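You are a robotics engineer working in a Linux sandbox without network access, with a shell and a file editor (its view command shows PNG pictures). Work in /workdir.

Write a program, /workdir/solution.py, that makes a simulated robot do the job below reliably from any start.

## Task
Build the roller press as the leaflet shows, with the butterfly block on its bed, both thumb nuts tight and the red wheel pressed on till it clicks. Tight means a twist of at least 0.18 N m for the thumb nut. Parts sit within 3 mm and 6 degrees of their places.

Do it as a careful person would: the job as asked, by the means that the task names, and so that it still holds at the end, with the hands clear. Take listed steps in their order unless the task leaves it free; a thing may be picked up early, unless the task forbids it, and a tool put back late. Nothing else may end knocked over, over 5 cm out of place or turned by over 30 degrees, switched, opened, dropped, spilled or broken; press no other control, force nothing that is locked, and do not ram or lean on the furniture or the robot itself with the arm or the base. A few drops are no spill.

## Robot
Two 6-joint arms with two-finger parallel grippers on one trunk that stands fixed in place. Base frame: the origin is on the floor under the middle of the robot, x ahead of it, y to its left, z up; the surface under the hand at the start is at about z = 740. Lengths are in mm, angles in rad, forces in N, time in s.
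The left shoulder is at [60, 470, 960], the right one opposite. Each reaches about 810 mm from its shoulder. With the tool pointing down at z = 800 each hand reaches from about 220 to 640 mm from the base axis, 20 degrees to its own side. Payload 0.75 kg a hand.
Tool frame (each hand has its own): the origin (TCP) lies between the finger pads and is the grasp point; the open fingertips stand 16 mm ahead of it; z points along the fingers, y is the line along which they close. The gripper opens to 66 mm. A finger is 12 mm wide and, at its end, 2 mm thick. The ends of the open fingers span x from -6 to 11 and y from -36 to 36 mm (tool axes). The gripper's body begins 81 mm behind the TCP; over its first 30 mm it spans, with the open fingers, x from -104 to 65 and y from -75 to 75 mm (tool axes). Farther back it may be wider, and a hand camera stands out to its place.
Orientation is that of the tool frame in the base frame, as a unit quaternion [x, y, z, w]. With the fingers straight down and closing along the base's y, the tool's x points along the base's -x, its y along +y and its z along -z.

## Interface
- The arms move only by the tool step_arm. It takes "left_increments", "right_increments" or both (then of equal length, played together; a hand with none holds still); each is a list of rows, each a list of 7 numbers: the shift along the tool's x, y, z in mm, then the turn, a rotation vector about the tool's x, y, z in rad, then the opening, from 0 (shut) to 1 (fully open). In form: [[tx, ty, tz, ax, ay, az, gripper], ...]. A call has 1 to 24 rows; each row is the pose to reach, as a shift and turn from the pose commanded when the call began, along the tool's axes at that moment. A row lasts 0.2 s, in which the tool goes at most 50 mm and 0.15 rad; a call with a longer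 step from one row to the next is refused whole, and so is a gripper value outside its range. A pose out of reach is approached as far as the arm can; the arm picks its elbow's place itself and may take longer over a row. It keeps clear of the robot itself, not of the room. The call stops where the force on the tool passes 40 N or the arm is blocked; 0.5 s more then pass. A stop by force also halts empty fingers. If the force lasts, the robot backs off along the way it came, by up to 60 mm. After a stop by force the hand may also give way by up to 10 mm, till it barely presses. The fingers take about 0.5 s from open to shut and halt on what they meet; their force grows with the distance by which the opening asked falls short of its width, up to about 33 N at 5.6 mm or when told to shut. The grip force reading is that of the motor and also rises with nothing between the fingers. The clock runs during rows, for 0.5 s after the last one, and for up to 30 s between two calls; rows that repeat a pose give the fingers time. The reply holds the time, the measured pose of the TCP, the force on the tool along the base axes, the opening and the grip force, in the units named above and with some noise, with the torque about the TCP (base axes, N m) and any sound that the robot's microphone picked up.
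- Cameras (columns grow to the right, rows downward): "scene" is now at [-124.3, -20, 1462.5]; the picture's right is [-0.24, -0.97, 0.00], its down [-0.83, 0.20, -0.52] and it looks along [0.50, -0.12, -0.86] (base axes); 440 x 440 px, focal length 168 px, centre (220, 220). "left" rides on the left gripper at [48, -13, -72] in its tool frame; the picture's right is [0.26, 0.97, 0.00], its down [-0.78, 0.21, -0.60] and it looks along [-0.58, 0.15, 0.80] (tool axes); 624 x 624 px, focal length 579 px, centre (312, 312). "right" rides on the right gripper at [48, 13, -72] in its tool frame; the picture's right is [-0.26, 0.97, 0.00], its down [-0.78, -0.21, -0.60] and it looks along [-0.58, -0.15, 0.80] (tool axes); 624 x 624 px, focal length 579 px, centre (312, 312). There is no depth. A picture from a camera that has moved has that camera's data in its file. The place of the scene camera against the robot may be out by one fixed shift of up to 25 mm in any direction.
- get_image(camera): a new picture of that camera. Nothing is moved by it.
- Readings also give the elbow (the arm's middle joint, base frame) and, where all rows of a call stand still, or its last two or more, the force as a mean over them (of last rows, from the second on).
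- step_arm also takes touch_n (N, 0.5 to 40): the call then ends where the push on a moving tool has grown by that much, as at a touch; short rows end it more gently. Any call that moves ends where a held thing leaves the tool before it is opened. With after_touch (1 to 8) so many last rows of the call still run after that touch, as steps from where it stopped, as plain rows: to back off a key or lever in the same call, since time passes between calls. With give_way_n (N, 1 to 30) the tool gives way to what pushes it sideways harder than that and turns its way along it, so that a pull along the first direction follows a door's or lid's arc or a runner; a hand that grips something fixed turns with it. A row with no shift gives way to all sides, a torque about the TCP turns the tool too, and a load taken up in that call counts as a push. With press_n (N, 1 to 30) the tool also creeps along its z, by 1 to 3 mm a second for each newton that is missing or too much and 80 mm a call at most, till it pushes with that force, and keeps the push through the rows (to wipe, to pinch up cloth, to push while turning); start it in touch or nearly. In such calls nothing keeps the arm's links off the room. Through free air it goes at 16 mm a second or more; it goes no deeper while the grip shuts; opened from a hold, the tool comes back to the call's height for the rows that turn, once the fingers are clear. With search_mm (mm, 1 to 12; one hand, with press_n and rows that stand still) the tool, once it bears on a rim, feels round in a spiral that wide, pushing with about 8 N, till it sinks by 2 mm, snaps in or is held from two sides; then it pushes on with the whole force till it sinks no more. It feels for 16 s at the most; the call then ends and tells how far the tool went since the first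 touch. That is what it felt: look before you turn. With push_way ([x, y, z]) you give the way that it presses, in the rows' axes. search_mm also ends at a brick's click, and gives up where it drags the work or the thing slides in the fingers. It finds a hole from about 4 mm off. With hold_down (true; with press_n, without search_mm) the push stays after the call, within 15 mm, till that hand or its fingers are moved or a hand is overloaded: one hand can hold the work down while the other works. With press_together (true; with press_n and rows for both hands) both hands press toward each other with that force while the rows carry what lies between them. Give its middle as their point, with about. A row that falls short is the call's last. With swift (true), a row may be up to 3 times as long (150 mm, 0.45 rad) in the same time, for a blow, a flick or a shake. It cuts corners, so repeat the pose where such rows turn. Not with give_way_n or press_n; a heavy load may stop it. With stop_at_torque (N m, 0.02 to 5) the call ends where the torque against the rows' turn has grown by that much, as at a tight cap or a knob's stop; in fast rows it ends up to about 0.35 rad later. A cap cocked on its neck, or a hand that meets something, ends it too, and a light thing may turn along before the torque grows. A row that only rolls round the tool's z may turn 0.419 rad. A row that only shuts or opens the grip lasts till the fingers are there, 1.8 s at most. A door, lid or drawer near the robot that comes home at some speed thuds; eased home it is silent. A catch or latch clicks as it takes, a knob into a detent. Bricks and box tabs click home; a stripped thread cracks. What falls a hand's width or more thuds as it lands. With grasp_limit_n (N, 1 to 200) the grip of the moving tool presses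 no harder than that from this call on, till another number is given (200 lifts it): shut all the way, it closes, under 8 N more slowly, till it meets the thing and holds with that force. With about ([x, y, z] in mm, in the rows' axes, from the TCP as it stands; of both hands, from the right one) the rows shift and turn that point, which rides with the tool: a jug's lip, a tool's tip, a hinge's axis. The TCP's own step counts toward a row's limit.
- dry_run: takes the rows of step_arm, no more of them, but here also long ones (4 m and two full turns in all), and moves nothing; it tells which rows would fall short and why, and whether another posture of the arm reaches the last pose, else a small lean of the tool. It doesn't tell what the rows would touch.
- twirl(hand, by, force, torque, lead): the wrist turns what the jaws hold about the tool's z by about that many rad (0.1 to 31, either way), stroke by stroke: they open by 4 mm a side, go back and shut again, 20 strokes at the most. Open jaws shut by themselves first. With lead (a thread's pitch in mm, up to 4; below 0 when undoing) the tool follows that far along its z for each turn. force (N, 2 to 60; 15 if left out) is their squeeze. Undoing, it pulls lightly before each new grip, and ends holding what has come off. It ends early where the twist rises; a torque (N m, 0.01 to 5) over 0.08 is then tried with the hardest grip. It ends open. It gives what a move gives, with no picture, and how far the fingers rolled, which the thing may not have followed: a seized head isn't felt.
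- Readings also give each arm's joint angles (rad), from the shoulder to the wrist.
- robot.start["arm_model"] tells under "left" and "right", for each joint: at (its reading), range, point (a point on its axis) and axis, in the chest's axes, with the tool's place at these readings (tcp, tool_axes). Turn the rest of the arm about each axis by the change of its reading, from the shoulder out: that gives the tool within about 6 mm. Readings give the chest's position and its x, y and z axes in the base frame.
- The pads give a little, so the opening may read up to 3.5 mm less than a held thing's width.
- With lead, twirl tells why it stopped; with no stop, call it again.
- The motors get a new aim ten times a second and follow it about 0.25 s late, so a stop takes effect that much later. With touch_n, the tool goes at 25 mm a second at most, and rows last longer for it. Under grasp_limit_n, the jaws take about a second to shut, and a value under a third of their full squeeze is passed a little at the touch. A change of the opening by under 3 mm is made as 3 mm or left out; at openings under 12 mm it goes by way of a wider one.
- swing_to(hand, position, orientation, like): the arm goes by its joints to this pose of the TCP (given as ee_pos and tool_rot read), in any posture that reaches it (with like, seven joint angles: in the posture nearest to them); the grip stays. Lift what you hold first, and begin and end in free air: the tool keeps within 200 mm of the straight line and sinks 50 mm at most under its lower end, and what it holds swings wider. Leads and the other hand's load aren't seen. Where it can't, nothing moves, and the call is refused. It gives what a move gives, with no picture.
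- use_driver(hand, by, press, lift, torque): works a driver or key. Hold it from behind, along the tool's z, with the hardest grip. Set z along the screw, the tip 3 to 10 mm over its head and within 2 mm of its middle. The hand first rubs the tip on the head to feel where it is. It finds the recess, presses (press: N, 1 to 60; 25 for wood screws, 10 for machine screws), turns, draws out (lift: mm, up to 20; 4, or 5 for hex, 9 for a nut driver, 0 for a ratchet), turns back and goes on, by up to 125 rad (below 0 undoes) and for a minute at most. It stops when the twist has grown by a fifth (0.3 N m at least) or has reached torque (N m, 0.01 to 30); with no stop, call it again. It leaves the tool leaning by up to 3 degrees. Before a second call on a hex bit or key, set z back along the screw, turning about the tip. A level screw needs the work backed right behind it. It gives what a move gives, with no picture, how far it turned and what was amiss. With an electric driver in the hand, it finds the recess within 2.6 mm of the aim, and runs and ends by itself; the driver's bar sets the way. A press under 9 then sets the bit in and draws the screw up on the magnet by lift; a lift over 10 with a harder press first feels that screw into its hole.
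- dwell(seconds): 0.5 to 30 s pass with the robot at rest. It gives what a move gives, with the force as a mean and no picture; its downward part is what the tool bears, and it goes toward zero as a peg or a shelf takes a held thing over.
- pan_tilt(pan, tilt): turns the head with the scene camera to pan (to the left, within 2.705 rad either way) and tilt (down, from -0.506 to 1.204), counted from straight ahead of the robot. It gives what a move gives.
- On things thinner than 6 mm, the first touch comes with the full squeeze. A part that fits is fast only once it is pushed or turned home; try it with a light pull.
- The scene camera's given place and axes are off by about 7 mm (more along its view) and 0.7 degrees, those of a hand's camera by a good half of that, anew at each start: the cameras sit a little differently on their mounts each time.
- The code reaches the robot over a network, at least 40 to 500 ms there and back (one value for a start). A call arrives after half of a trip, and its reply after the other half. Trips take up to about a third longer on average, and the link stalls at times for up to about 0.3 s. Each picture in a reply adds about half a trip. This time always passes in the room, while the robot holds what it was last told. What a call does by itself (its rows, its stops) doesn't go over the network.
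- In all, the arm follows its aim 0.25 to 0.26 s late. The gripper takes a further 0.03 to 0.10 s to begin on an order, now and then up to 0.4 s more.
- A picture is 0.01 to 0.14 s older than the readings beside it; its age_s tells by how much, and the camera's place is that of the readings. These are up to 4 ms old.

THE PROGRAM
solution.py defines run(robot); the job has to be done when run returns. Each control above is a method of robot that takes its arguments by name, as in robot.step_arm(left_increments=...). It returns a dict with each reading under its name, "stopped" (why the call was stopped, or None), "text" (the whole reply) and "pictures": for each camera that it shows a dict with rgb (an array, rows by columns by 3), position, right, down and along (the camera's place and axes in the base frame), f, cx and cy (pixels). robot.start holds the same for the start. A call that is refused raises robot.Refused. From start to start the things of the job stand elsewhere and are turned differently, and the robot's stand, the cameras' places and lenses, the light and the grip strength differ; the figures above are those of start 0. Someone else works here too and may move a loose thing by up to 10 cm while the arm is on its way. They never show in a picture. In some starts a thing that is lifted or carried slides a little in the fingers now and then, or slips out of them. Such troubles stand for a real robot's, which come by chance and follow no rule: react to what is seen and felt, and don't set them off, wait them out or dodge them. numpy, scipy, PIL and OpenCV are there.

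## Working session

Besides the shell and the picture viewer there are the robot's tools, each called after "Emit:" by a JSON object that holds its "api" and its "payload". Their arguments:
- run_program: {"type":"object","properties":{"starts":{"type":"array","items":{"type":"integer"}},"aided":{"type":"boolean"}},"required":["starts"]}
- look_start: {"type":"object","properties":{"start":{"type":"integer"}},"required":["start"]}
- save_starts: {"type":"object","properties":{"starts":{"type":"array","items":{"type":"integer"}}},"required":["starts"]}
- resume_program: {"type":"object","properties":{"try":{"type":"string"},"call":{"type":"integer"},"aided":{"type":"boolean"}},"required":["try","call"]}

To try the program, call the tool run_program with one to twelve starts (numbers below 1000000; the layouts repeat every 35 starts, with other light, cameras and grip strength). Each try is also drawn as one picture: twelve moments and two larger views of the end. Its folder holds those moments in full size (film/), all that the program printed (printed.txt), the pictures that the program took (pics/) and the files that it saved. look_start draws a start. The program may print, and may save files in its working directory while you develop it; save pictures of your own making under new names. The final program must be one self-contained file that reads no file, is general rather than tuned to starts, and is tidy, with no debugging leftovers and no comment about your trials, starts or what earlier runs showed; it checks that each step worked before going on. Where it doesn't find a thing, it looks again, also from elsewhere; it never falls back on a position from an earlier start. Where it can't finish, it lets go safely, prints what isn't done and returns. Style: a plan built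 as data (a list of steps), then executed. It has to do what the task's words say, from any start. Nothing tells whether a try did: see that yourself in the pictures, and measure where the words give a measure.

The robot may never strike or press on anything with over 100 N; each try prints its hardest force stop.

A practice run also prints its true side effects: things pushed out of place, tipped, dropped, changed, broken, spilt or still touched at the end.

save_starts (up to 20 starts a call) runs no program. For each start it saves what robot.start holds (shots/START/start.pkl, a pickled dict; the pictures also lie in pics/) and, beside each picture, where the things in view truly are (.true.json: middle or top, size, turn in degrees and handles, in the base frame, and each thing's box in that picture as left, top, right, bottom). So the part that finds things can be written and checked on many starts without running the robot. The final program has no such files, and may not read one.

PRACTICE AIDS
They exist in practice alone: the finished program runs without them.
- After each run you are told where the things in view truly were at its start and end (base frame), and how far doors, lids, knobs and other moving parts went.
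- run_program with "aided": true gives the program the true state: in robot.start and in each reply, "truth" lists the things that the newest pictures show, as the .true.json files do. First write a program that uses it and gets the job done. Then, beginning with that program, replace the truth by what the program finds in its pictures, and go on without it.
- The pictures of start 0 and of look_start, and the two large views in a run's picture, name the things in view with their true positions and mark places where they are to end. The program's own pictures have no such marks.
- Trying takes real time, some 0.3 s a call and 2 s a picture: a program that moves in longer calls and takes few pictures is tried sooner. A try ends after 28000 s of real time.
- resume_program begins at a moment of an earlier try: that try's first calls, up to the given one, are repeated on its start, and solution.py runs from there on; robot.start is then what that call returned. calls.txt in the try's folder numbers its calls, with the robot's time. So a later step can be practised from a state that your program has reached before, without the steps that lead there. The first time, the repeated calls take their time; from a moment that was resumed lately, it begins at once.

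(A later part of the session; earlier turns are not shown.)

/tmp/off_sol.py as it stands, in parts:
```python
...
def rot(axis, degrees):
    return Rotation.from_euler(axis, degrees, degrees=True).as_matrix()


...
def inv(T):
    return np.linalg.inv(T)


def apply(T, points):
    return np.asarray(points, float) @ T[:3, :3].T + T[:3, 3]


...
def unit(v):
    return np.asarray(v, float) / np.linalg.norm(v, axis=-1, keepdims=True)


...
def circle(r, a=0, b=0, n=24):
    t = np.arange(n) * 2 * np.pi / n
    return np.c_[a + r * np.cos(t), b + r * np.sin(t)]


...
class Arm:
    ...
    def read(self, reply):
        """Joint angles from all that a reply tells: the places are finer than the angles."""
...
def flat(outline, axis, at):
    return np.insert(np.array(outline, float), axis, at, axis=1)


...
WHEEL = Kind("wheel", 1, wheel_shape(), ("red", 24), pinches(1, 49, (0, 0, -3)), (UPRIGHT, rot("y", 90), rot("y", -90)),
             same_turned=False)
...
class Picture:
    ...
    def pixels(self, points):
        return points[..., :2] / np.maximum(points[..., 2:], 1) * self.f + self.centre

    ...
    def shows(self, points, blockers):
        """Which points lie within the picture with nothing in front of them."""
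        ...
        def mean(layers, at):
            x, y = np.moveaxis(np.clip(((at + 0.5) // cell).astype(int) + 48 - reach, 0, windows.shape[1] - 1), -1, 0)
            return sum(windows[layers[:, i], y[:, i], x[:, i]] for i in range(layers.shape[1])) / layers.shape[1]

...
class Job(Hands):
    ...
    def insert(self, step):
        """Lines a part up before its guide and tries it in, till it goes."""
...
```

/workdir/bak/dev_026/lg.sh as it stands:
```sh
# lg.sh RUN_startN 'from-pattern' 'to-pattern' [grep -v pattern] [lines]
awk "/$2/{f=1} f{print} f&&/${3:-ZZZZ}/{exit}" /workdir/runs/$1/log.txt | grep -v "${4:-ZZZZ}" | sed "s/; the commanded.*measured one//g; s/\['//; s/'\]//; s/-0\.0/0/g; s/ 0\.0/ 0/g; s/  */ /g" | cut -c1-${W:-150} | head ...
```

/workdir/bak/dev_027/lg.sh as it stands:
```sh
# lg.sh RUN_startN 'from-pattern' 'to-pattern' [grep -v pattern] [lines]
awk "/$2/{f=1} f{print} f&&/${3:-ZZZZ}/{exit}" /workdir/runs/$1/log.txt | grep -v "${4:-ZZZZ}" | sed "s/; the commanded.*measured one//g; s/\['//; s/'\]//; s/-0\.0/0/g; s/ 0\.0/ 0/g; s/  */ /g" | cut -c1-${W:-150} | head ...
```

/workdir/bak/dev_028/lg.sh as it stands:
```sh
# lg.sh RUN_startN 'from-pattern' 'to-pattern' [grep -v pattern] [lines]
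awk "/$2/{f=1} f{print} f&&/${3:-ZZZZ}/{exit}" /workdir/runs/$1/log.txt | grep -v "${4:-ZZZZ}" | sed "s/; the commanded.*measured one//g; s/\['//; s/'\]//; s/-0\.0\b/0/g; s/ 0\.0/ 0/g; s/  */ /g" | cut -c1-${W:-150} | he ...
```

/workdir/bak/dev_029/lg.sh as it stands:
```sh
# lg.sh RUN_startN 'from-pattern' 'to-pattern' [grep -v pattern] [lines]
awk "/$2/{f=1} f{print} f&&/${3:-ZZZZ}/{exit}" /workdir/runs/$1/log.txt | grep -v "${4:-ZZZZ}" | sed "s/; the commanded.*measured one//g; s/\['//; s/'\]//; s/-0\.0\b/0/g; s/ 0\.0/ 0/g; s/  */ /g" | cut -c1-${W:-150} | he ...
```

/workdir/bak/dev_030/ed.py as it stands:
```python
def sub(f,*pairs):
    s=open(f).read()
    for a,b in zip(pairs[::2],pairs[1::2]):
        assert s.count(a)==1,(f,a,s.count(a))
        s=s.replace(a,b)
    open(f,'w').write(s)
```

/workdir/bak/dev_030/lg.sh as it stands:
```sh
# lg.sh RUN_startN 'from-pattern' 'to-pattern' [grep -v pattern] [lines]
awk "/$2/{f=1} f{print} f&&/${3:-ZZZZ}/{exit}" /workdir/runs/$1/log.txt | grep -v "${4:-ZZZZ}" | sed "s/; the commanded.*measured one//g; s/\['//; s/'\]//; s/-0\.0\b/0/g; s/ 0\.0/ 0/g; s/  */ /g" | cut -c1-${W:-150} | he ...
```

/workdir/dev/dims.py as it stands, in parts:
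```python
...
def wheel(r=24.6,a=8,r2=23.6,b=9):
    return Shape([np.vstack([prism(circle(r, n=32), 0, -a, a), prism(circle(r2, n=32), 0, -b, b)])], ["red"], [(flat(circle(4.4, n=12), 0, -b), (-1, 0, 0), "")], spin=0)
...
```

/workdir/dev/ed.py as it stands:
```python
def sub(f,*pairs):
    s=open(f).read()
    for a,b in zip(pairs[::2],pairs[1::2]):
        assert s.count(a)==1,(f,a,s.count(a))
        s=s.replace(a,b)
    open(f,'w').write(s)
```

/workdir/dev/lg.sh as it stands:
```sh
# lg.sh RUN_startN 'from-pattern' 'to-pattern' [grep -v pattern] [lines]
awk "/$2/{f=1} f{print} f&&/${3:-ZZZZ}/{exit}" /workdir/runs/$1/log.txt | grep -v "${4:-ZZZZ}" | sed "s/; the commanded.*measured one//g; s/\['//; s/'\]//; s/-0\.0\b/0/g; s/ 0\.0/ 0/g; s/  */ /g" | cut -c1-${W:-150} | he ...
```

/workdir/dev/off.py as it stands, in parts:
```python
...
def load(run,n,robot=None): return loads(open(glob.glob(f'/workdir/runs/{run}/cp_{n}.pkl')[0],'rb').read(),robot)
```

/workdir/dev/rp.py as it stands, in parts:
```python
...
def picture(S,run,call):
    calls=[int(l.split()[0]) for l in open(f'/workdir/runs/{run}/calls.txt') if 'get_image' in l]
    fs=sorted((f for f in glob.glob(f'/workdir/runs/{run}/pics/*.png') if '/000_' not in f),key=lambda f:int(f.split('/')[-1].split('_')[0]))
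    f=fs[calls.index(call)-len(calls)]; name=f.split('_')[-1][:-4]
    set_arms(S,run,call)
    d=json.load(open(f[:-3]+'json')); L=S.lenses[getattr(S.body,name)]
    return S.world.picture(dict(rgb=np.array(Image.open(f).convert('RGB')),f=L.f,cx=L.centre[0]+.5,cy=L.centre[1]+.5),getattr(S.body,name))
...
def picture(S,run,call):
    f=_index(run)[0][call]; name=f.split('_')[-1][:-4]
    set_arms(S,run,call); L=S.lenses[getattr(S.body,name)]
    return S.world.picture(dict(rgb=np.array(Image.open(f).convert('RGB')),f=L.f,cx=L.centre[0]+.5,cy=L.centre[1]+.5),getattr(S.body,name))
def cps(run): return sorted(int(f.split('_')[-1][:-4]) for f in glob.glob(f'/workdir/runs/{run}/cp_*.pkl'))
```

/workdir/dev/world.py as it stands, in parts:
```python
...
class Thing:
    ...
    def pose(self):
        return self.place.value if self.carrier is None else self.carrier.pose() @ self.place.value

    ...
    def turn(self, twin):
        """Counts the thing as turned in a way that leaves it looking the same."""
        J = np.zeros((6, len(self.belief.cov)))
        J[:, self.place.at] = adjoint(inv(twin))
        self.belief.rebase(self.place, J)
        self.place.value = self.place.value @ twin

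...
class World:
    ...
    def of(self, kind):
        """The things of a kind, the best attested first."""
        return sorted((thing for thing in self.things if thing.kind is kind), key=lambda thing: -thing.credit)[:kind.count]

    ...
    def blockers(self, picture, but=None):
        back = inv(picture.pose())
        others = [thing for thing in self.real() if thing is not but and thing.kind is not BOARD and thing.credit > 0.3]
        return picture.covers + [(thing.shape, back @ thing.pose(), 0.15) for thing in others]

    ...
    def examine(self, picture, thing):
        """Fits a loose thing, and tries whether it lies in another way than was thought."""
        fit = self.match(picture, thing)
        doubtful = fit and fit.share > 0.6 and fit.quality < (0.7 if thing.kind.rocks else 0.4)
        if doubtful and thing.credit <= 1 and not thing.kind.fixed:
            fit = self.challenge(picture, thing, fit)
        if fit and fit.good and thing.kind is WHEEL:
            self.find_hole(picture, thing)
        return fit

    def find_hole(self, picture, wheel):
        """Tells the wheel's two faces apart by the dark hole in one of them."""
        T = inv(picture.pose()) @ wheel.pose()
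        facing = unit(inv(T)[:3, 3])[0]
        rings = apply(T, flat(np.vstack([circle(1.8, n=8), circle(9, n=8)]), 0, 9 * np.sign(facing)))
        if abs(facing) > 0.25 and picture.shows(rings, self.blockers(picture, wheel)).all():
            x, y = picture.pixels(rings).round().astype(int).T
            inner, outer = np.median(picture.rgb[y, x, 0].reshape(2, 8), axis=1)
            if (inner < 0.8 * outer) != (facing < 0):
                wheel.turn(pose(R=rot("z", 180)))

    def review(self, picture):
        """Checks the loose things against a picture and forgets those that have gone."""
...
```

View /tmp/a.png

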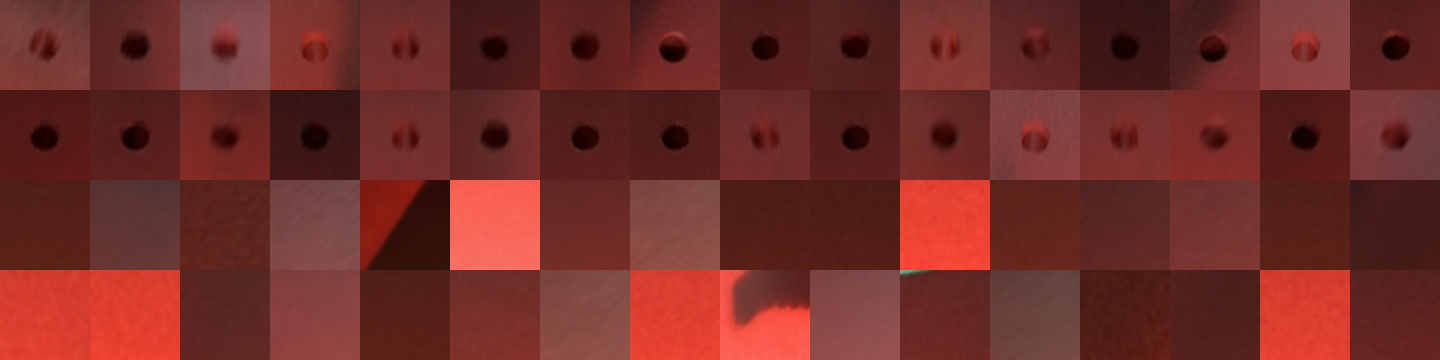

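```bash
cd /workdir/dev; cat > /tmp/t.py <<'E'
from ed import sub
sub('world.py','''            self.find_hole(picture, thing)
        return fit

    def find_hole(self, picture, wheel):
        """Tells the wheel's two faces apart by the dark hole in one of them."""
        T = inv(picture.pose()) @ wheel.pose()
        facing = unit(inv(T)[:3, 3])[0]
        rings = apply(T, flat(np.vstack([circle(1.8, n=8), circle(9, n=8)]), 0, 9 * np.sign(facing)))
        if abs(facing) > 0.25 and picture.shows(rings, self.blockers(picture, wheel)).all():
            x, y = picture.pixels(rings).round().astype(int).T
            inner, outer = np.median(picture.rgb[y, x, 0].reshape(2, 8), axis=1)
            if (inner < 0.8 * outer) != (facing < 0):
                wheel.turn(pose(R=rot("z", 180)))
''','''            self.find_hole(picture, thing)
        return fit

    def find_hole(self, picture, wheel):
        """Tells the wheel's two faces apart: the middle of the one with the hole stands out against the rest of it."""
        T, rings = inv(picture.pose()) @ wheel.pose(), np.vstack([circle(radius, n=16) for radius in (1.7, 3.4, 8, 11)])
        facing, plane = unit(inv(T)[:3, 3])[0], np.insert(rings, 2, 1, axis=1)
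        points = apply(T, flat(rings, 0, 9 * np.sign(facing)))
        if abs(facing) > 0.15 and picture.shows(points, self.blockers(picture, wheel)).all():
            x, y = picture.pixels(points).round().astype(int).T
            tones = picture.tones[y, x]
            inner, outer = np.linalg.norm((tones - plane @ np.linalg.pinv(plane[32:]) @ tones[32:]).reshape(2, -1), axis=1)
            if inner > 2.5 * outer + 12 if facing > 0 else inner < 1.6 * outer + 4 < 45:
                wheel.turn(pose(R=rot("z", 180)))
''')
exec(open('rp.py').read())
D=pickle.load(open('/tmp/wheel.pkl','rb')); out=[]
for s in sorted({d['s'] for d in D}):
    run=f'030_start{s}'; S=load(run,cps(run)[0]); w=S.world.of(WHEEL)[0]
    for d in D:
        if d['s']!=s: continue
        pic=picture(S,run,d['call']); T=d['T']; facing=d['facing']
        rings=np.vstack([circle(radius, n=16) for radius in (1.7, 3.4, 8, 11)]); plane=np.insert(rings, 2, 1, axis=1)
        points = apply(T, flat(rings, 0, 9 * np.sign(facing)))
        if not pic.shows(points,S.world.blockers(pic,w)).all(): continue
        x, y = pic.pixels(points).round().astype(int).T
        tones=pic.tones[y,x]
        inner, outer = np.linalg.norm((tones - plane @ np.linalg.pinv(plane[32:]) @ tones[32:]).reshape(2, -1), axis=1)
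        out.append((s,d['call'],facing,d['d'],inner,outer))
out=np.array(out); np.save('/tmp/wh.npy',out)
h=out[out[:,2]<-.15]; f=out[out[:,2]>.15]
print(len(h),len(f))
print(h[np.argsort(h[:,4]-2.5*h[:,5])[:10]]); print(f[np.argsort(-(f[:,4]-2.5*f[:,5]))[:10]])
print('flat decided',((f[:,4]<1.6*f[:,5]+4)&(1.6*f[:,5]+4<45)).mean(), np.percentile(f[:,5],(10,50,90)))
E
time python3 - < /tmp/t.py
```

```text
79 442
[[  37.   1382.     -0.28  104.02  143.37   32.02]
 [  37.   1380.     -0.35  127.52  164.05   32.  ]
 [  52.   1151.     -0.28  112.56  158.69   29.54]
 [  37.     51.     -0.15  311.27  148.04   21.55]
 [  37.     30.     -0.17  304.39  176.36   24.02]
 [  45.   1150.     -0.27  105.79  179.33   24.82]
 [  39.    678.     -0.16  319.42  172.07   21.39]
 [  39.    627.     -0.16  310.64  173.77   18.95]
 [  61.     34.     -0.24  312.15  173.99   17.89]
 [  52.   1149.     -0.35  136.78  184.09   20.37]]
[[  52.    727.      0.22  424.43   12.8     6.73]
 [  37.    506.      0.93  431.8    12.44    6.59]
 [  35.    144.      0.69  389.65   13.87    7.39]
 [  46.    588.      0.3   365.62    6.21    4.39]
 [  68.    626.      0.43  343.18    6.3     4.47]
 [  37.    978.      0.27  432.32   22.16   10.85]
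 [  55.   1006.      0.51  437.53   10.12    6.07]
 [  45.   1023.      0.33  376.5    10.8     6.36]
 [  39.     26.      0.73  449.56    9.6     5.93]
 [  46.    983.      0.42  356.29    5.28    4.25]]
flat decided 0.920814479638009 [ 6.32  9.54 19.78]
real	0m14.704s
user	0m14.362s
sys	0m0.284s
```

```bash
cd /workdir/dev; cat > /tmp/t.py <<'E'
from ed import sub
sub('world.py',"if inner > 2.5 * outer + 12 if facing > 0 else inner < 1.6 * outer + 4 < 45:","if outer < 45 and (inner > 3 * outer) == (facing > 0):")
E
python3 - < /tmp/t.py; W=190 sh lg.sh 030_start49 'STEP 15' 'GIVE' 'zzzz' 150 | grep -v "see l" | cut -c1-190 | head -100
```

```text
[1141 1881] STEP 15 wheel
[1141 1881] take left wheel lean 25 w 49 390.6 112.3 771.4 0 0.4 -93.5
[1145 1895] exam wheel e64 p98 s100 u5 off 94.2 -16.6 -17.3 0.1 0.9 -173.6
[1149 1900] adv -0.6 1.1 -1.8
[1151 1903] took 49.0 -0.3 0.1 2.9 -0.7 -0.7 -0.1
[1162 1931] see r base e91 p96 s24 u1 | drive e83 p84 s26 u5 | wheel e72 p97 s84 u3 off 30.5 0.7 -1.5 0.1 -0.1 0.4
[1163 1931] attend eyes 2 q -0.9 0.7 1.5 -0.4 0.8 1.2
[1164 1933] bring 22 off 22.2 0.2 0 -0.1 0 -0.1 F -5.1 5.8 0.8 w 49.0
[1165 1933] see r base e89 p92 s25 u2 | drive e82 p79 s26 u10 | wheel e70 p98 s81 u2 off 22.4 0.2 -0.1 -0.1 0.2 -0.1
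[1167 1937] adv off 3.3 -0.2 0.3 -0.1 0.3 0 F -4.6 6.1 1.4 w 49.0
[1168 1937] see r base e86 p97 s25 u0 | drive e82 p70 s19 u1 | wheel e64 p70 s55 u0 off 3.2 0.3 -0.1 -0.1 0.5 0
[1169 1937] ENTERED wheel 0 0 0
[1169 1937] CHECKPOINT before press_on cpu 210
[1170 1939] take right bridge lean 30 w 50 342.4 -68.5 850.6 0.1 0.1 80.0
[1173 1945] see r bridg e91 p98 s40 u10 342.6 -68.6 850.6 0 0.1 79.7
[1175 1947] see r bridg e89 p97 s48 u7 342.7 -68.7 850.5 0 0.1 79.6
[1178 1952] took 49.4 -0.3 0 0.2 0.1 -0.1 0
[1179 1953] push l F 3.4 1.2 -3.7 at -0.4 0.7 3.6 179.6 20.1 -0.8 w 49.0 r F 4.4 -1.6 2.9 at -92.7 -0.4 70.2 179.8 29.7 179.7 w 49.4
[1180 1955] push l F 11.5 4.3 -4.0 at -1.6 -1.6 6.0 179.1 20.1 -1.0 w 49.0 r F -0.5 -1.5 6.4 at -92.8 -0.4 70.1 179.9 29.6 179.8 w 49.4
[1181 1956] push l F 18.7 6.7 -3.9 at -2.1 -1.8 6.3 178.7 19.9 -1.3 w 49.0 r F -5.8 -1.2 7.6 at -92.9 -0.5 70.0 179.9 29.6 179.8 w 49.4
[1182 1958] push l F 26.5 10.3 -5.0 at -2.4 -2.2 6.7 178.7 20.0 -1.2 w 49.0 r F -10.7 0.3 8.6 at -92.8 -0.7 69.9 179.9 29.7 179.7 w 49.4
[1183 1959] step_arm {} left hand out of reach, approached as far as the arm can: row 3 (row 3: the arm would meet the other arm; short by 3.0 mm and 0 rad)|heard: snap
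[1183 1959] TROUBLE the arm fell short of its pose
[1184 1960] push l F 19.1 1.8 -7.2 at -6.9 -2.2 7.4 178.0 20.3 -1.5 w 48.6 r F -7.9 -1.4 5.7 at -92.9 -1.0 69.8 -179.8 29.7 179.8 w 49.4
[1184 1960] release [] F 0 -8.0 5.7 w 49.4
[1188 1966] release off -27.9 10.9 10.3 -1.8 2.4 -0.4 F 3.8 5.2 -11.3 w 48.6
[1191 1970] step_arm {} STOP:stopped in row 6 (left hand): the force on the tool passed its limit at 40 N (the readings are from after the stop)
[1191 1970] TROUBLE stopped in row 6 (left hand): the force on the tool passed its limit at 40 N (the readings are from after the stop)
[1192 1972] push l F -0.3 -1.0 -3.1 at -62.6 21.8 33.3 176.4 26.9 -1.1 w 55.5 r F 1.2 -0.6 -2.3 at -101.0 23.8 111.8 -179.5 31.0 -178.0 w 66.1
[1192 1972] release [] F 0.9 -0.5 -3.1 w 55.5
[1205 1998] STEP 15 wheel
[1210 2010] RETRIEVE 0.73 316.8 -87.1 741.9 0 0 79.6
[1211 2010] see r base e86 p84 s17 u3 | drive e51 p80 s22 u2 | wheel e35 p70 s52 u7 off -43.1 18.9 14.1 -2.1 3.9 0
[1211 2010] TROUBLE the base has moved
[1212 2014] push l F -0.2 0.5 -1.1 at 106.1 9.8 83.6 174.8 17.3 -10.4 w 65.4 r F 2.5 -1.1 -1.2 at -83.4 99.0 167.2 179.7 -1.6 140.4 w 66.1
[1212 2014] STEP 15 wheel
[1218 2022] see r base e80 p99 s35 u2 | drive e54 p80 s31 u7 | wheel e32 p70 s71 u4 off -43.3 19.4 14.0 -2.1 3.6 0.3
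[1224 2028] see r base e80 p97 s34 u1 | drive e52 p74 s31 u2 | wheel e29 p70 s66 u6 off -43.3 19.4 13.9 -2.1 3.6 0.2
[1230 2036] see r base e85 p92 s30 u2 | drive e52 p70 s22 u5 | wheel e37 p70 s59 u6 off -43.1 19.3 13.6 -2.1 4.1 0.2
[1230 2036] FORGET wheel 307.8 -47.5 803.8
[1230 2036] BEHOLD False 2 0.33
[1239 2049] FORGET bed rest 569.7 247.4 756.8
[1239 2049] FORGET pressure block 495.4 426.3 762.2
[1251 2072] FORGET pressure block 250.6 148.8 763.3
[1260 2086] take left wheel lean 25 w 49 332.3 -8.4 790.8 0 0.2 83.1
[1263 2094] exam wheel e70 p98 s100 u2 off -1.8 -0.5 0 0 0.5 -0.2
[1267 2099] adv -0.3 -0.2 -0.3
[1269 2102] took 48.3 -0.6 -0.1 0.8 0.1 -0.4 0
[1278 2116] push l F -2.1 -2.7 -7.7 at 27.6 16.9 26.8 156.6 -7.7 -169.8 w 48.3 r F 0.6 -1.7 0.3 at -331.6 -206.0 175.6 177.5 -11.6 126.3 w 66.1
[1278 2116] STEP 15 wheel
[1279 2118] step_arm {} STOP:stopped in row 4 (left hand): the force on the tool passed its limit at 40 N (the readings are from after the stop)
[1279 2118] TROUBLE stopped in row 4 (left hand): the force on the tool passed its limit at 40 N (the readings are from after the stop)
[1279 2118] GIVE UP
```

```bash
cd /workdir/runs; grep -h -E "out of reach, app|blocked" 0[23]*_start*/log.txt | cut -c1-330 | head -30; cd ../dev;  W=170 sh lg.sh 030_start39 'STEP 2' 'no bearing' 'zzzz' 150 | head -120
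```

```text
[146 277] step_arm {}  left hand out of reach, approached as far as the arm can: row 3 (row 3: the arm would meet the other arm; short by 4.0 mm and 0.0 rad)
[111 245] step_arm {}  right hand out of reach, approached as far as the arm can: row 2 (row 2: the arm would meet the robot's body; short by 6.0 mm and 0.0 rad)
[99 220] step_arm {}  right hand out of reach, approached as far as the arm can: row 6 (row 6: the arm would meet the robot's body; short by 4.0 mm and 0.017 rad)
[101 223] step_arm {}  right hand out of reach, approached as far as the arm can: row 2 (row 2: the arm would meet the robot's body; short by 4.0 mm and 0.0 rad)
[679 1055] step_arm {}  right hand out of reach, approached as far as the arm can: row 3 (row 3: the arm would meet the other arm; short by 6.0 mm and 0.017 rad)
[115 279] step_arm {}  right hand out of reach, approached as far as the arm can: row 1 (row 1: the arm can't take that pose from this posture; short by 0.0 mm and 0.087 rad)
[1211 2108] step_arm {} STOP:stopped in row 3 (left hand): the arm was blocked; the commanded pose is now the measured one stops so far: 1|stopped in row 3 (left hand): the arm was blocked; the commanded pose is now the measured one
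[1211 2108] TROUBLE stopped in row 3 (left hand): the arm was blocked; the commanded pose is now the measured one
[1280 2018] step_arm {}  left hand out of reach, approached as far as the arm can: row 4 (row 4: the arm would meet the other arm; short by 3.0 mm and 0.0 rad)
[1284 2022] step_arm {}  left hand out of reach, approached as far as the arm can: row 1 (row 1: the arm would meet the other arm; short by 11.0 mm and 0.017 rad)
[1288 2026] step_arm {}  left hand out of reach, approached as far as the arm can: row 1 (row 1: the arm would meet the other arm; short by 14.0 mm and 0.017 rad)
[1292 2031] step_arm {}  left hand out of reach, approached as far as the arm can: row 1 (row 1: the arm would meet the other arm; short by 11.0 mm and 0.017 rad)
[1296 2035] step_arm {}  left hand out of reach, approached as far as the arm can: row 1 (row 1: the arm would meet the other arm; short by 5.0 mm and 0.0 rad)
[1300 2040] step_arm {}  left hand out of reach, approached as far as the arm can: row 2 (row 2: the arm would meet the other arm; short by 9.0 mm and 0.0 rad)
[1304 2044] step_arm {}  left hand out of reach, approached as far as the arm can: row 1 (row 1: the arm would meet the other arm; short by 8.0 mm and 0.0 rad)
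[1149 2094] step_arm {} STOP:stopped in row 4 (left hand): the arm was blocked (arm near the other arm); the commanded pose is now the measured one stops so far: 1|stopped in row 4 (left hand): the arm was blocked (arm near the other arm); the commanded pose is now the measured one
[1149 2094] TROUBLE stopped in row 4 (left hand): the arm was blocked (arm near the other arm); the commanded pose is now the measured one
[1183 1959] step_arm {}  left hand out of reach, approached as far as the arm can: row 3 (row 3: the arm would meet the other arm; short by 3.0 mm and 0.0 rad)|heard: snap
[93 212] step_arm {}  right hand out of reach, approached as far as the arm can: row 2 (row 2: the arm would meet the robot's body; short by 6.0 mm and 0.0 rad)
[702 1272] step_arm {}  right hand out of reach, approached as far as the arm can: row 6 (row 6: the arm would meet the robot's body; short by 9.0 mm and 0.0 rad)
[1266 2107] step_arm {} STOP:stopped in row 1 (left hand): the arm was blocked (arm near the other arm); the commanded pose is now the measured one stops so far: 1|stopped in row 1 (left hand): the arm was blocked (arm near the other arm); the commanded pose is now the measured one
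[1266 2107] TROUBLE stopped in row 1 (left hand): the arm was blocked (arm near the other arm); the commanded pose is now the measured one
[192 373] STEP 2 bearing
[192 373] take left bearing lean 40 w 21 349.9 320.6 746.6 0.5 -0.9 120.3
[195 382] exam bearing e71 p92 s98 u5 349.9 320.5 746.2 0.5 -0.2 120.2
[197 384] see l beari e70 p94 s100 u1 350.0 320.5 746.2 0.4 -0.1 120.1
[199 387] adv 0.1 -0.6 0.6
[201 389] took 20.5 -0.4 -0.9 -0.6 0.3 -0.7 0.8
[203 390] see l beari e63 p92 s83 u0 349.3 320.4 768.3 -0.3 -0.6 -59.8
[208 403] see l beari e61 p94 s83 u0 off -2.0 -0.2 87.8 0.6 0.1 -0.3
[212 412] see r base e83 p94 s63 u1 | cheek e79 p96 s79 u2 | beari e84 p88 s49 u2 off -1.8 -0.1 88.2 0.5 -0.1 -0.1
[213 412] see l base e93 p100 s6 u6 | cheek e67 p100 s16 u1 | beari e61 p94 s83 u0 off -1.4 0.1 88.8 0.7 0 -0.2
[213 412] attend eyes 2 q -1.3 1.1 0.4 0.7 1.5 -1.5
[214 414] bring 81 off -0.5 1.3 81.4 0.3 0.2 -0.2 F -3.0 12.6 0 w 20.5
[215 414] see r base e82 p94 s60 u3 | cheek e81 p95 s73 u0 | beari e80 p88 s51 u2 off -0.5 1.0 81.6 0.2 0.2 -0.2
[216 414] see l base e91 p100 s8 u2 | cheek e81 p100 s14 u0 | beari e64 p95 s83 u1 off -0.6 1.0 81.5 0.2 0.2 -0.3
[217 417] adv off -0.4 -0.2 64.0 0 0.5 -0.4 F -0.6 1.1 1.6 w 20.5
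[218 417] see r base e82 p94 s62 u0 | cheek e81 p92 s63 u0 | beari e81 p70 s29 u1 off -0.4 -0.5 63.7 -1.4 0.5 -0.8
[219 417] see l base e89 p100 s12 u2 | cheek e67 p85 s22 u2 | beari e76 p97 s71 u4 off -0.1 -0.1 63.9 -0.4 0.6 -0.5
[219 417] ENTERED bearing 0 0 0
[219 417] TROUBLE a pose is out of reach
[220 419] release off 0.6 0 67.8 -0.4 0.5 -0.5 F -1.6 7.1 -0.4 w 20.5
[224 425] STEP 2 bearing
[229 434] see l base e84 p100 s38 u1 | cheek e70 p93 s71 u1 | beari e26 p70 s90 u6 off -0.7 -0.6 65.8 -0.2 0.1 -0.6
[230 434] see r base e83 p94 s72 u2 | cheek e70 p77 s68 u4 | beari e23 p70 s80 u7 off -0.5 -0.5 65.8 -0.4 0.4 -0.6
[236 443] see l base e77 p98 s77 u0 | cheek e75 p97 s63 u0 | beari e35 p70 s95 u9 off -0.5 -0.5 65.8 -0.3 0.3 -0.6
[237 443] see r base e84 p94 s73 u2 | cheek e73 p77 s68 u1 | beari e24 p70 s90 u4 off -0.3 -0.4 65.8 -0.4 0.4 -0.5
[242 448] see l base e78 p98 s76 u0 | cheek e76 p97 s64 u0 | beari e38 p70 s93 u19 off -0.5 -0.6 65.8 -0.2 0.4 -0.5
[243 448] see r base e84 p95 s73 u2 | cheek e68 p77 s68 u1 | beari e23 p70 s88 u3 off -0.4 -0.5 65.8 -0.4 0.4 -0.5
[243 448] FORGET bearing 357.4 -81.6 851.7
[243 448] BEHOLD False 2 0.34
[273 498] take left bearing lean 11 w 21 298.8 135.4 744.1 -10.1 -10.7 44.4
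[275 504] exam bearing e77 p92 s100 u2 298.8 135.4 744.1 -10.2 -10.6 44.3
[277 506] see l beari e71 p97 s100 u1 298.8 135.4 744.1 -10.2 -10.6 44.3
[280 510] took 20.5 -0.9 -0.4 0 0.4 -0.1 0.2
[282 512] see l beari e67 p93 s79 u0 299.9 135.7 764.9 10.4 10.8 -135.7
[287 523] see l beari e67 p97 s79 u0 453.8 19.7 760.6 0.2 0.1 -0.3
[288 526] release 453.9 19.7 739.6 -0.2 -0.1 -0.1 F 3.0 -3.0 10.1 w 20.5
[293 532] exam bearing e78 p94 s100 u2 454.6 17.9 738.5 0.1 -0.1 -0.1
[293 532] take right bearing lean 20 w 21 454.6 17.9 738.5 0.1 -0.1 -0.1
[298 547] exam bearing e1 p23 s100 u0 454.6 17.9 738.5 0.1 -0.1 -0.1
[298 547] FORGET bearing 454.6 17.8 748.5
[298 547] TROUBLE the bearing is not where it was
[299 549] STEP 2 bearing
[324 592] FORGET bed rest 338.1 459.7 779.9
[330 602] take right bearing lean 40 w 26 549.2 25.8 739.8 -1.2 -0.3 17.0
[334 614] exam bearing e82 p97 s100 u8 549.2 25.8 739.5 -0.4 0 17.2
[336 616] see r beari e74 p95 s100 u2 549.3 25.7 739.4 -0.3 0.1 17.3
[339 620] took 25.0 -0.8 0.3 1.0 -0.3 -0.5 0.2
[341 622] see r beari e72 p90 s89 u0 548.4 24.4 758.7 0.7 -0.6 -162.2
[346 636] see r beari e74 p88 s89 u0 292.3 -260.4 761.5 0 -0.2 0.1
[347 639] release 291.1 -259.9 739.3 0.2 0 0 F -5.7 -4.1 9.3 w 25.0
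[352 644] exam bearing e79 p89 s100 u0 291.0 -259.7 739.2 -0.1 -0.2 0.2
[352 644] take right bearing lean 20 w 21 291.0 -259.7 739.2 -0.1 -0.2 0.2
[356 653] exam bearing e80 p90 s100 u2 291.5 -259.8 739.2 0 -0.2 0.1
[358 655] see r beari e72 p92 s100 u2 291.4 -259.8 739.3 -0.1 -0.2 0.1
[361 659] took 20.5 -3.4 0.6 0.8 -0.1 -0.4 0.4
[363 660] see r beari e71 p95 s81 u1 292.1 -261.4 761.5 0.8 -0.1 -179.7
[367 670] see r beari e67 p96 s81 u0 off 0.9 -1.2 89.0 -0.3 -0.1 0.2
[371 678] see l base e83 p99 s42 u1 | cheek e75 p87 s84 u3 | beari e70 p93 s56 u5 off -0.1 -0.8 90.2 -0.3 0.2 0.1
[372 678] see r base e85 p94 s37 u4 | cheek e85 p97 s30 u2 | beari e68 p96 s81 u6 off -0.1 -0.8 90.1 -0.5 0.3 0.5
[372 678] attend eyes 2 q 1.0 0.4 1.6 -0.3 0.9 -2.1
[373 680] bring 81 off 0 -0.9 81.2 0.1 0 0.1 F 0.8 -0.1 1.8 w 20.5
[374 680] see l base e84 p99 s42 u0 | cheek e72 p87 s80 u1 | beari e66 p89 s62 u2 off -0.1 -1.1 81.1 0.1 0 0.1
[375 680] see r base e83 p93 s36 u2 | cheek e85 p93 s32 u2 | beari e68 p97 s81 u2 off -0.1 -1.1 81.1 0.2 0 0
[376 682] adv off -0.5 -0.6 71.0 0.2 0.1 0.3 F -0.1 0.8 1.3 w 20.5
[377 682] see l base e83 p100 s42 u0 | cheek e70 p84 s72 u1 | beari e78 p89 s54 u3 off -0.4 -0.7 70.9 0.5 0.9 -0.6
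[378 682] see r base e80 p94 s35 u1 | cheek e78 p91 s37 u2 | beari e72 p97 s84 u6 off -0.4 -0.5 70.9 0.4 0.5 0
[378 682] ENTERED bearing 0 0 0
[379 687] bring -0.5 off -2.1 2.8 16.6 1.4 0.4 0.6 F -6.3 -7.9 22.7 w 19.8
[380 687] see l base e86 p99 s41 u1 | cheek e71 p94 s50 u4 | beari e70 p99 s23 u10 off 0.1 0.2 18.7 0.4 1.8 -0.8
[381 687] see r base e81 p93 s24 u9 | cheek e64 p88 s70 u2 | beari e60 p97 s43 u4 off 0.1 0.2 18.7 0.1 1.7 -0.6
[383 691] bring 33.68568893146572 off 0.7 -0.4 34.4 0 0 -0.1 F -0.1 1.3 -4.4 w 20.5
[384 691] see l base e86 p100 s41 u0 | cheek e64 p85 s59 u2 | beari e81 p81 s13 u0 off 0.5 -0.1 34.7 -0.7 0 -0.2
[385 691] see r base e81 p94 s28 u1 | cheek e68 p81 s65 u1 | beari e60 p99 s46 u7 off 0.2 0 35.0 -1.1 -1.1 -0.2
[386 695] bring -1.5 off -1.3 3.3 13.6 1.1 0.7 0 F -5.9 -7.9 24.5 w 20.5
[387 695] see l base e83 p99 s41 u1 | cheek e69 p93 s49 u4 | beari e20 p70 s11 u0 off -0.3 3.1 13.7 1.2 1.5 -0.3
[388 695] see r base e83 p94 s22 u1 | cheek e62 p86 s75 u2 | beari e69 p96 s42 u11 off -1.1 3.6 12.8 -0.1 2.8 0.8
[390 698] bring 22.965798141843678 off 2.4 1.8 23.1 0.1 0 -0.3 F 2.7 1.5 -5.7 w 20.5
[391 698] see l base e86 p99 s37 u0 | cheek e65 p88 s55 u5 | beari e26 p70 s25 u6 off 0.7 3.0 23.1 -0.2 -1.6 -0.3
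[392 698] see r base e75 p95 s26 u0 | cheek e69 p84 s71 u4 | beari e51 p94 s42 u1 off 0.8 2.7 23.2 -1.1 -1.8 0.2
[393 702] bring -2.5 off -1.2 4.7 12.2 1.2 0.4 0.1 F -3.7 -5.7 21.4 w 20.5
[394 702] see l base e85 p98 s40 u1 | cheek e69 p96 s53 u2 | beari e35 p90 s25 u7 off -0.5 3.5 12.3 1.6 0.9 -0.4
[395 702] SLID 0.51->0.76
[395 702] see r base e80 p94 s19 u1 | cheek e60 p89 s76 u2 | beari e76 p100 s63 u2 off -0.8 0 19.1 -1.4 1.1 0.8
[397 706] bring 34.335528675376004 off 1.1 0 36.3 0.1 0.1 -0.2 F 2.2 2.5 -3.5 w 20.5
[398 706] see l base e83 p99 s40 u0 | cheek e63 p85 s59 u1 | beari none off -0.1 0.2 36.3 0.1 -0.6 -0.4
[399 706] see r base e83 p97 s26 u0 | cheek e68 p95 s56 u3 | beari e76 p99 s68 u0 off -0.4 0.1 36.1 -0.1 -0.6 -0.2
[400 710] bring -2.5 off -2.2 1.3 18.2 1.5 0.3 0.3 F -10.4 -11.9 32.2 w 20.5
[401 710] see l base e87 p99 s39 u1 | cheek e70 p97 s53 u4 | beari e68 p88 s12 u4 off -0.2 0.1 19.7 -0.1 1.4 -0.2
[402 710] see r base e80 p96 s19 u4 | cheek e70 p95 s63 u2 | beari e78 p99 s62 u5 off -0.8 0.4 20.5 -0.8 1.6 0.5
[404 713] bring 36.96321022415961 off 1.5 -0.8 35.7 -0.1 0.2 -0.2 F 1.3 0.2 -5.4 w 20.5
[405 713] see l base e86 p99 s39 u0 | cheek e70 p84 s58 u2 | beari none off 0.1 0.2 35.7 -0.4 -0.9 -0.3
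[406 713] SHOVED cheek 0.64->0.76
[406 713] see r base e81 p96 s24 u1 | cheek e76 p99 s56 u1 | beari e79 p99 s64 u2 off -0.3 -0.5 34.6 -0.8 -0.9 0
[407 716] bring -2.5 off -1.6 2.9 13.4 1.3 0.3 0.6 F -6.0 -6.6 22.0 w 20.8
[408 716] see l base e87 p98 s39 u1 | cheek e71 p98 s51 u2 | beari e49 p100 s7 u2 off -1.6 1.8 12.6 0.9 0.9 0.5
[409 716] SLID 0.41->0.76
[409 716] see r base e77 p95 s16 u4 | cheek e72 p95 s64 u5 | beari e76 p98 s71 u2 off -0.9 -0.2 18.9 -2.3 1.4 -0.2
[411 721] bring 34.004767542052605 off 0.8 -1.0 33.2 -0.3 0 0 F 3.6 5.3 -5.9 w 20.5
[412 721] see l base e86 p99 s40 u1 | cheek e72 p95 s55 u2 | beari e75 p100 s13 u4 off 0.5 -0.2 33.9 1.0 -0.6 0.5
[413 721] see r base e84 p99 s20 u2 | cheek e66 p91 s55 u1 | beari e64 p93 s68 u5 off 0 -0.2 34.6 0.7 -0.7 -0.1
[414 725] bring -2.5 off -0.8 3.0 14.3 1.5 0.4 0.1 F -9.6 -11.1 25.6 w 20.2
[415 725] see l base e85 p99 s39 u1 | cheek e73 p99 s51 u0 | beari e56 p99 s17 u12 off -0.7 0 16.6 -0.2 -0.6 -0.2
[416 725] see r base e78 p99 s13 u8 | cheek e74 p90 s57 u3 | beari e75 p98 s73 u14 off -0.9 0.5 17.2 0.5 0.3 0.6
[418 728] bring 30.918375349602503 off 0.7 0.2 30.3 0.2 -0.3 -0.1 F 0.5 1.5 -5.6 w 20.2
[419 728] see l base e84 p99 s39 u0 | cheek e74 p97 s52 u1 | beari none off -0.2 0.6 30.3 0.2 -0.9 -0.2
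[420 728] see r base e79 p98 s16 u1 | cheek e65 p95 s58 u3 | beari e75 p96 s70 u3 off -0.6 0.1 31.5 -1.4 -0.6 -0.1
[421 732] bring -2.5 off -1.3 0.8 16.5 1.8 0.3 0.7 F -9.1 -11.1 25.4 w 20.2
[422 732] see l base e85 p100 s39 u0 | cheek e75 p100 s51 u1 | beari e73 p98 s13 u9 off -1.2 -1.7 17.9 -1.1 0.4 0.4
[423 732] SLID 0.38->0.73
[423 732] see r base e73 p100 s11 u12 | cheek e74 p91 s54 u1 | beari e73 p97 s75 u3 off -0.4 0.4 19.1 0.5 0.8 -0.1
[425 736] bring 34.333893843906495 off 1.5 -0.4 34.9 0.1 -0.3 0.1 F 1.1 0.7 -4.8 w 19.8
[426 736] see l base e83 p99 s39 u0 | cheek e75 p96 s52 u2 | beari e69 p97 s14 u6 off 0.7 -0.8 36.0 -2.2 -1.3 0.2
[427 736] see r base e84 p100 s18 u3 | cheek e67 p91 s54 u1 | beari e73 p95 s70 u5 off 0.3 -0.3 36.5 -2.0 -1.2 -0.3
[428 739] bring -2.5 off -1.1 1.6 16.6 1.6 0 0.3 F -13.5 -15.2 29.8 w 19.8
[429 739] see l base e84 p100 s39 u1 | cheek e73 p100 s54 u2 | beari e85 p100 s12 u12 off 0.5 -1.4 18.5 -1.6 0.9 0.4
[430 739] see r base e72 p100 s10 u13 | cheek e73 p81 s53 u4 | beari e73 p95 s71 u16 off -0.7 0.1 20.1 -1.3 1.5 0.3
[430 739] release off -0.7 0.1 20.1 -1.3 1.5 0.3 F -13.5 -15.2 29.8 w 19.8
[435 746] see l base e86 p100 s36 u0 | cheek e69 p95 s73 u2 | beari e73 p100 s47 u3 off 0.4 -1.5 19.0 -1.3 1.1 -0.3
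[436 746] see r base e82 p97 s39 u1 | cheek e77 p90 s66 u4 | beari e72 p96 s39 u11 off -0.2 -0.8 20.4 -1.1 -0.1 0.2
[436 746] TROUBLE the bearing does not sit right
```

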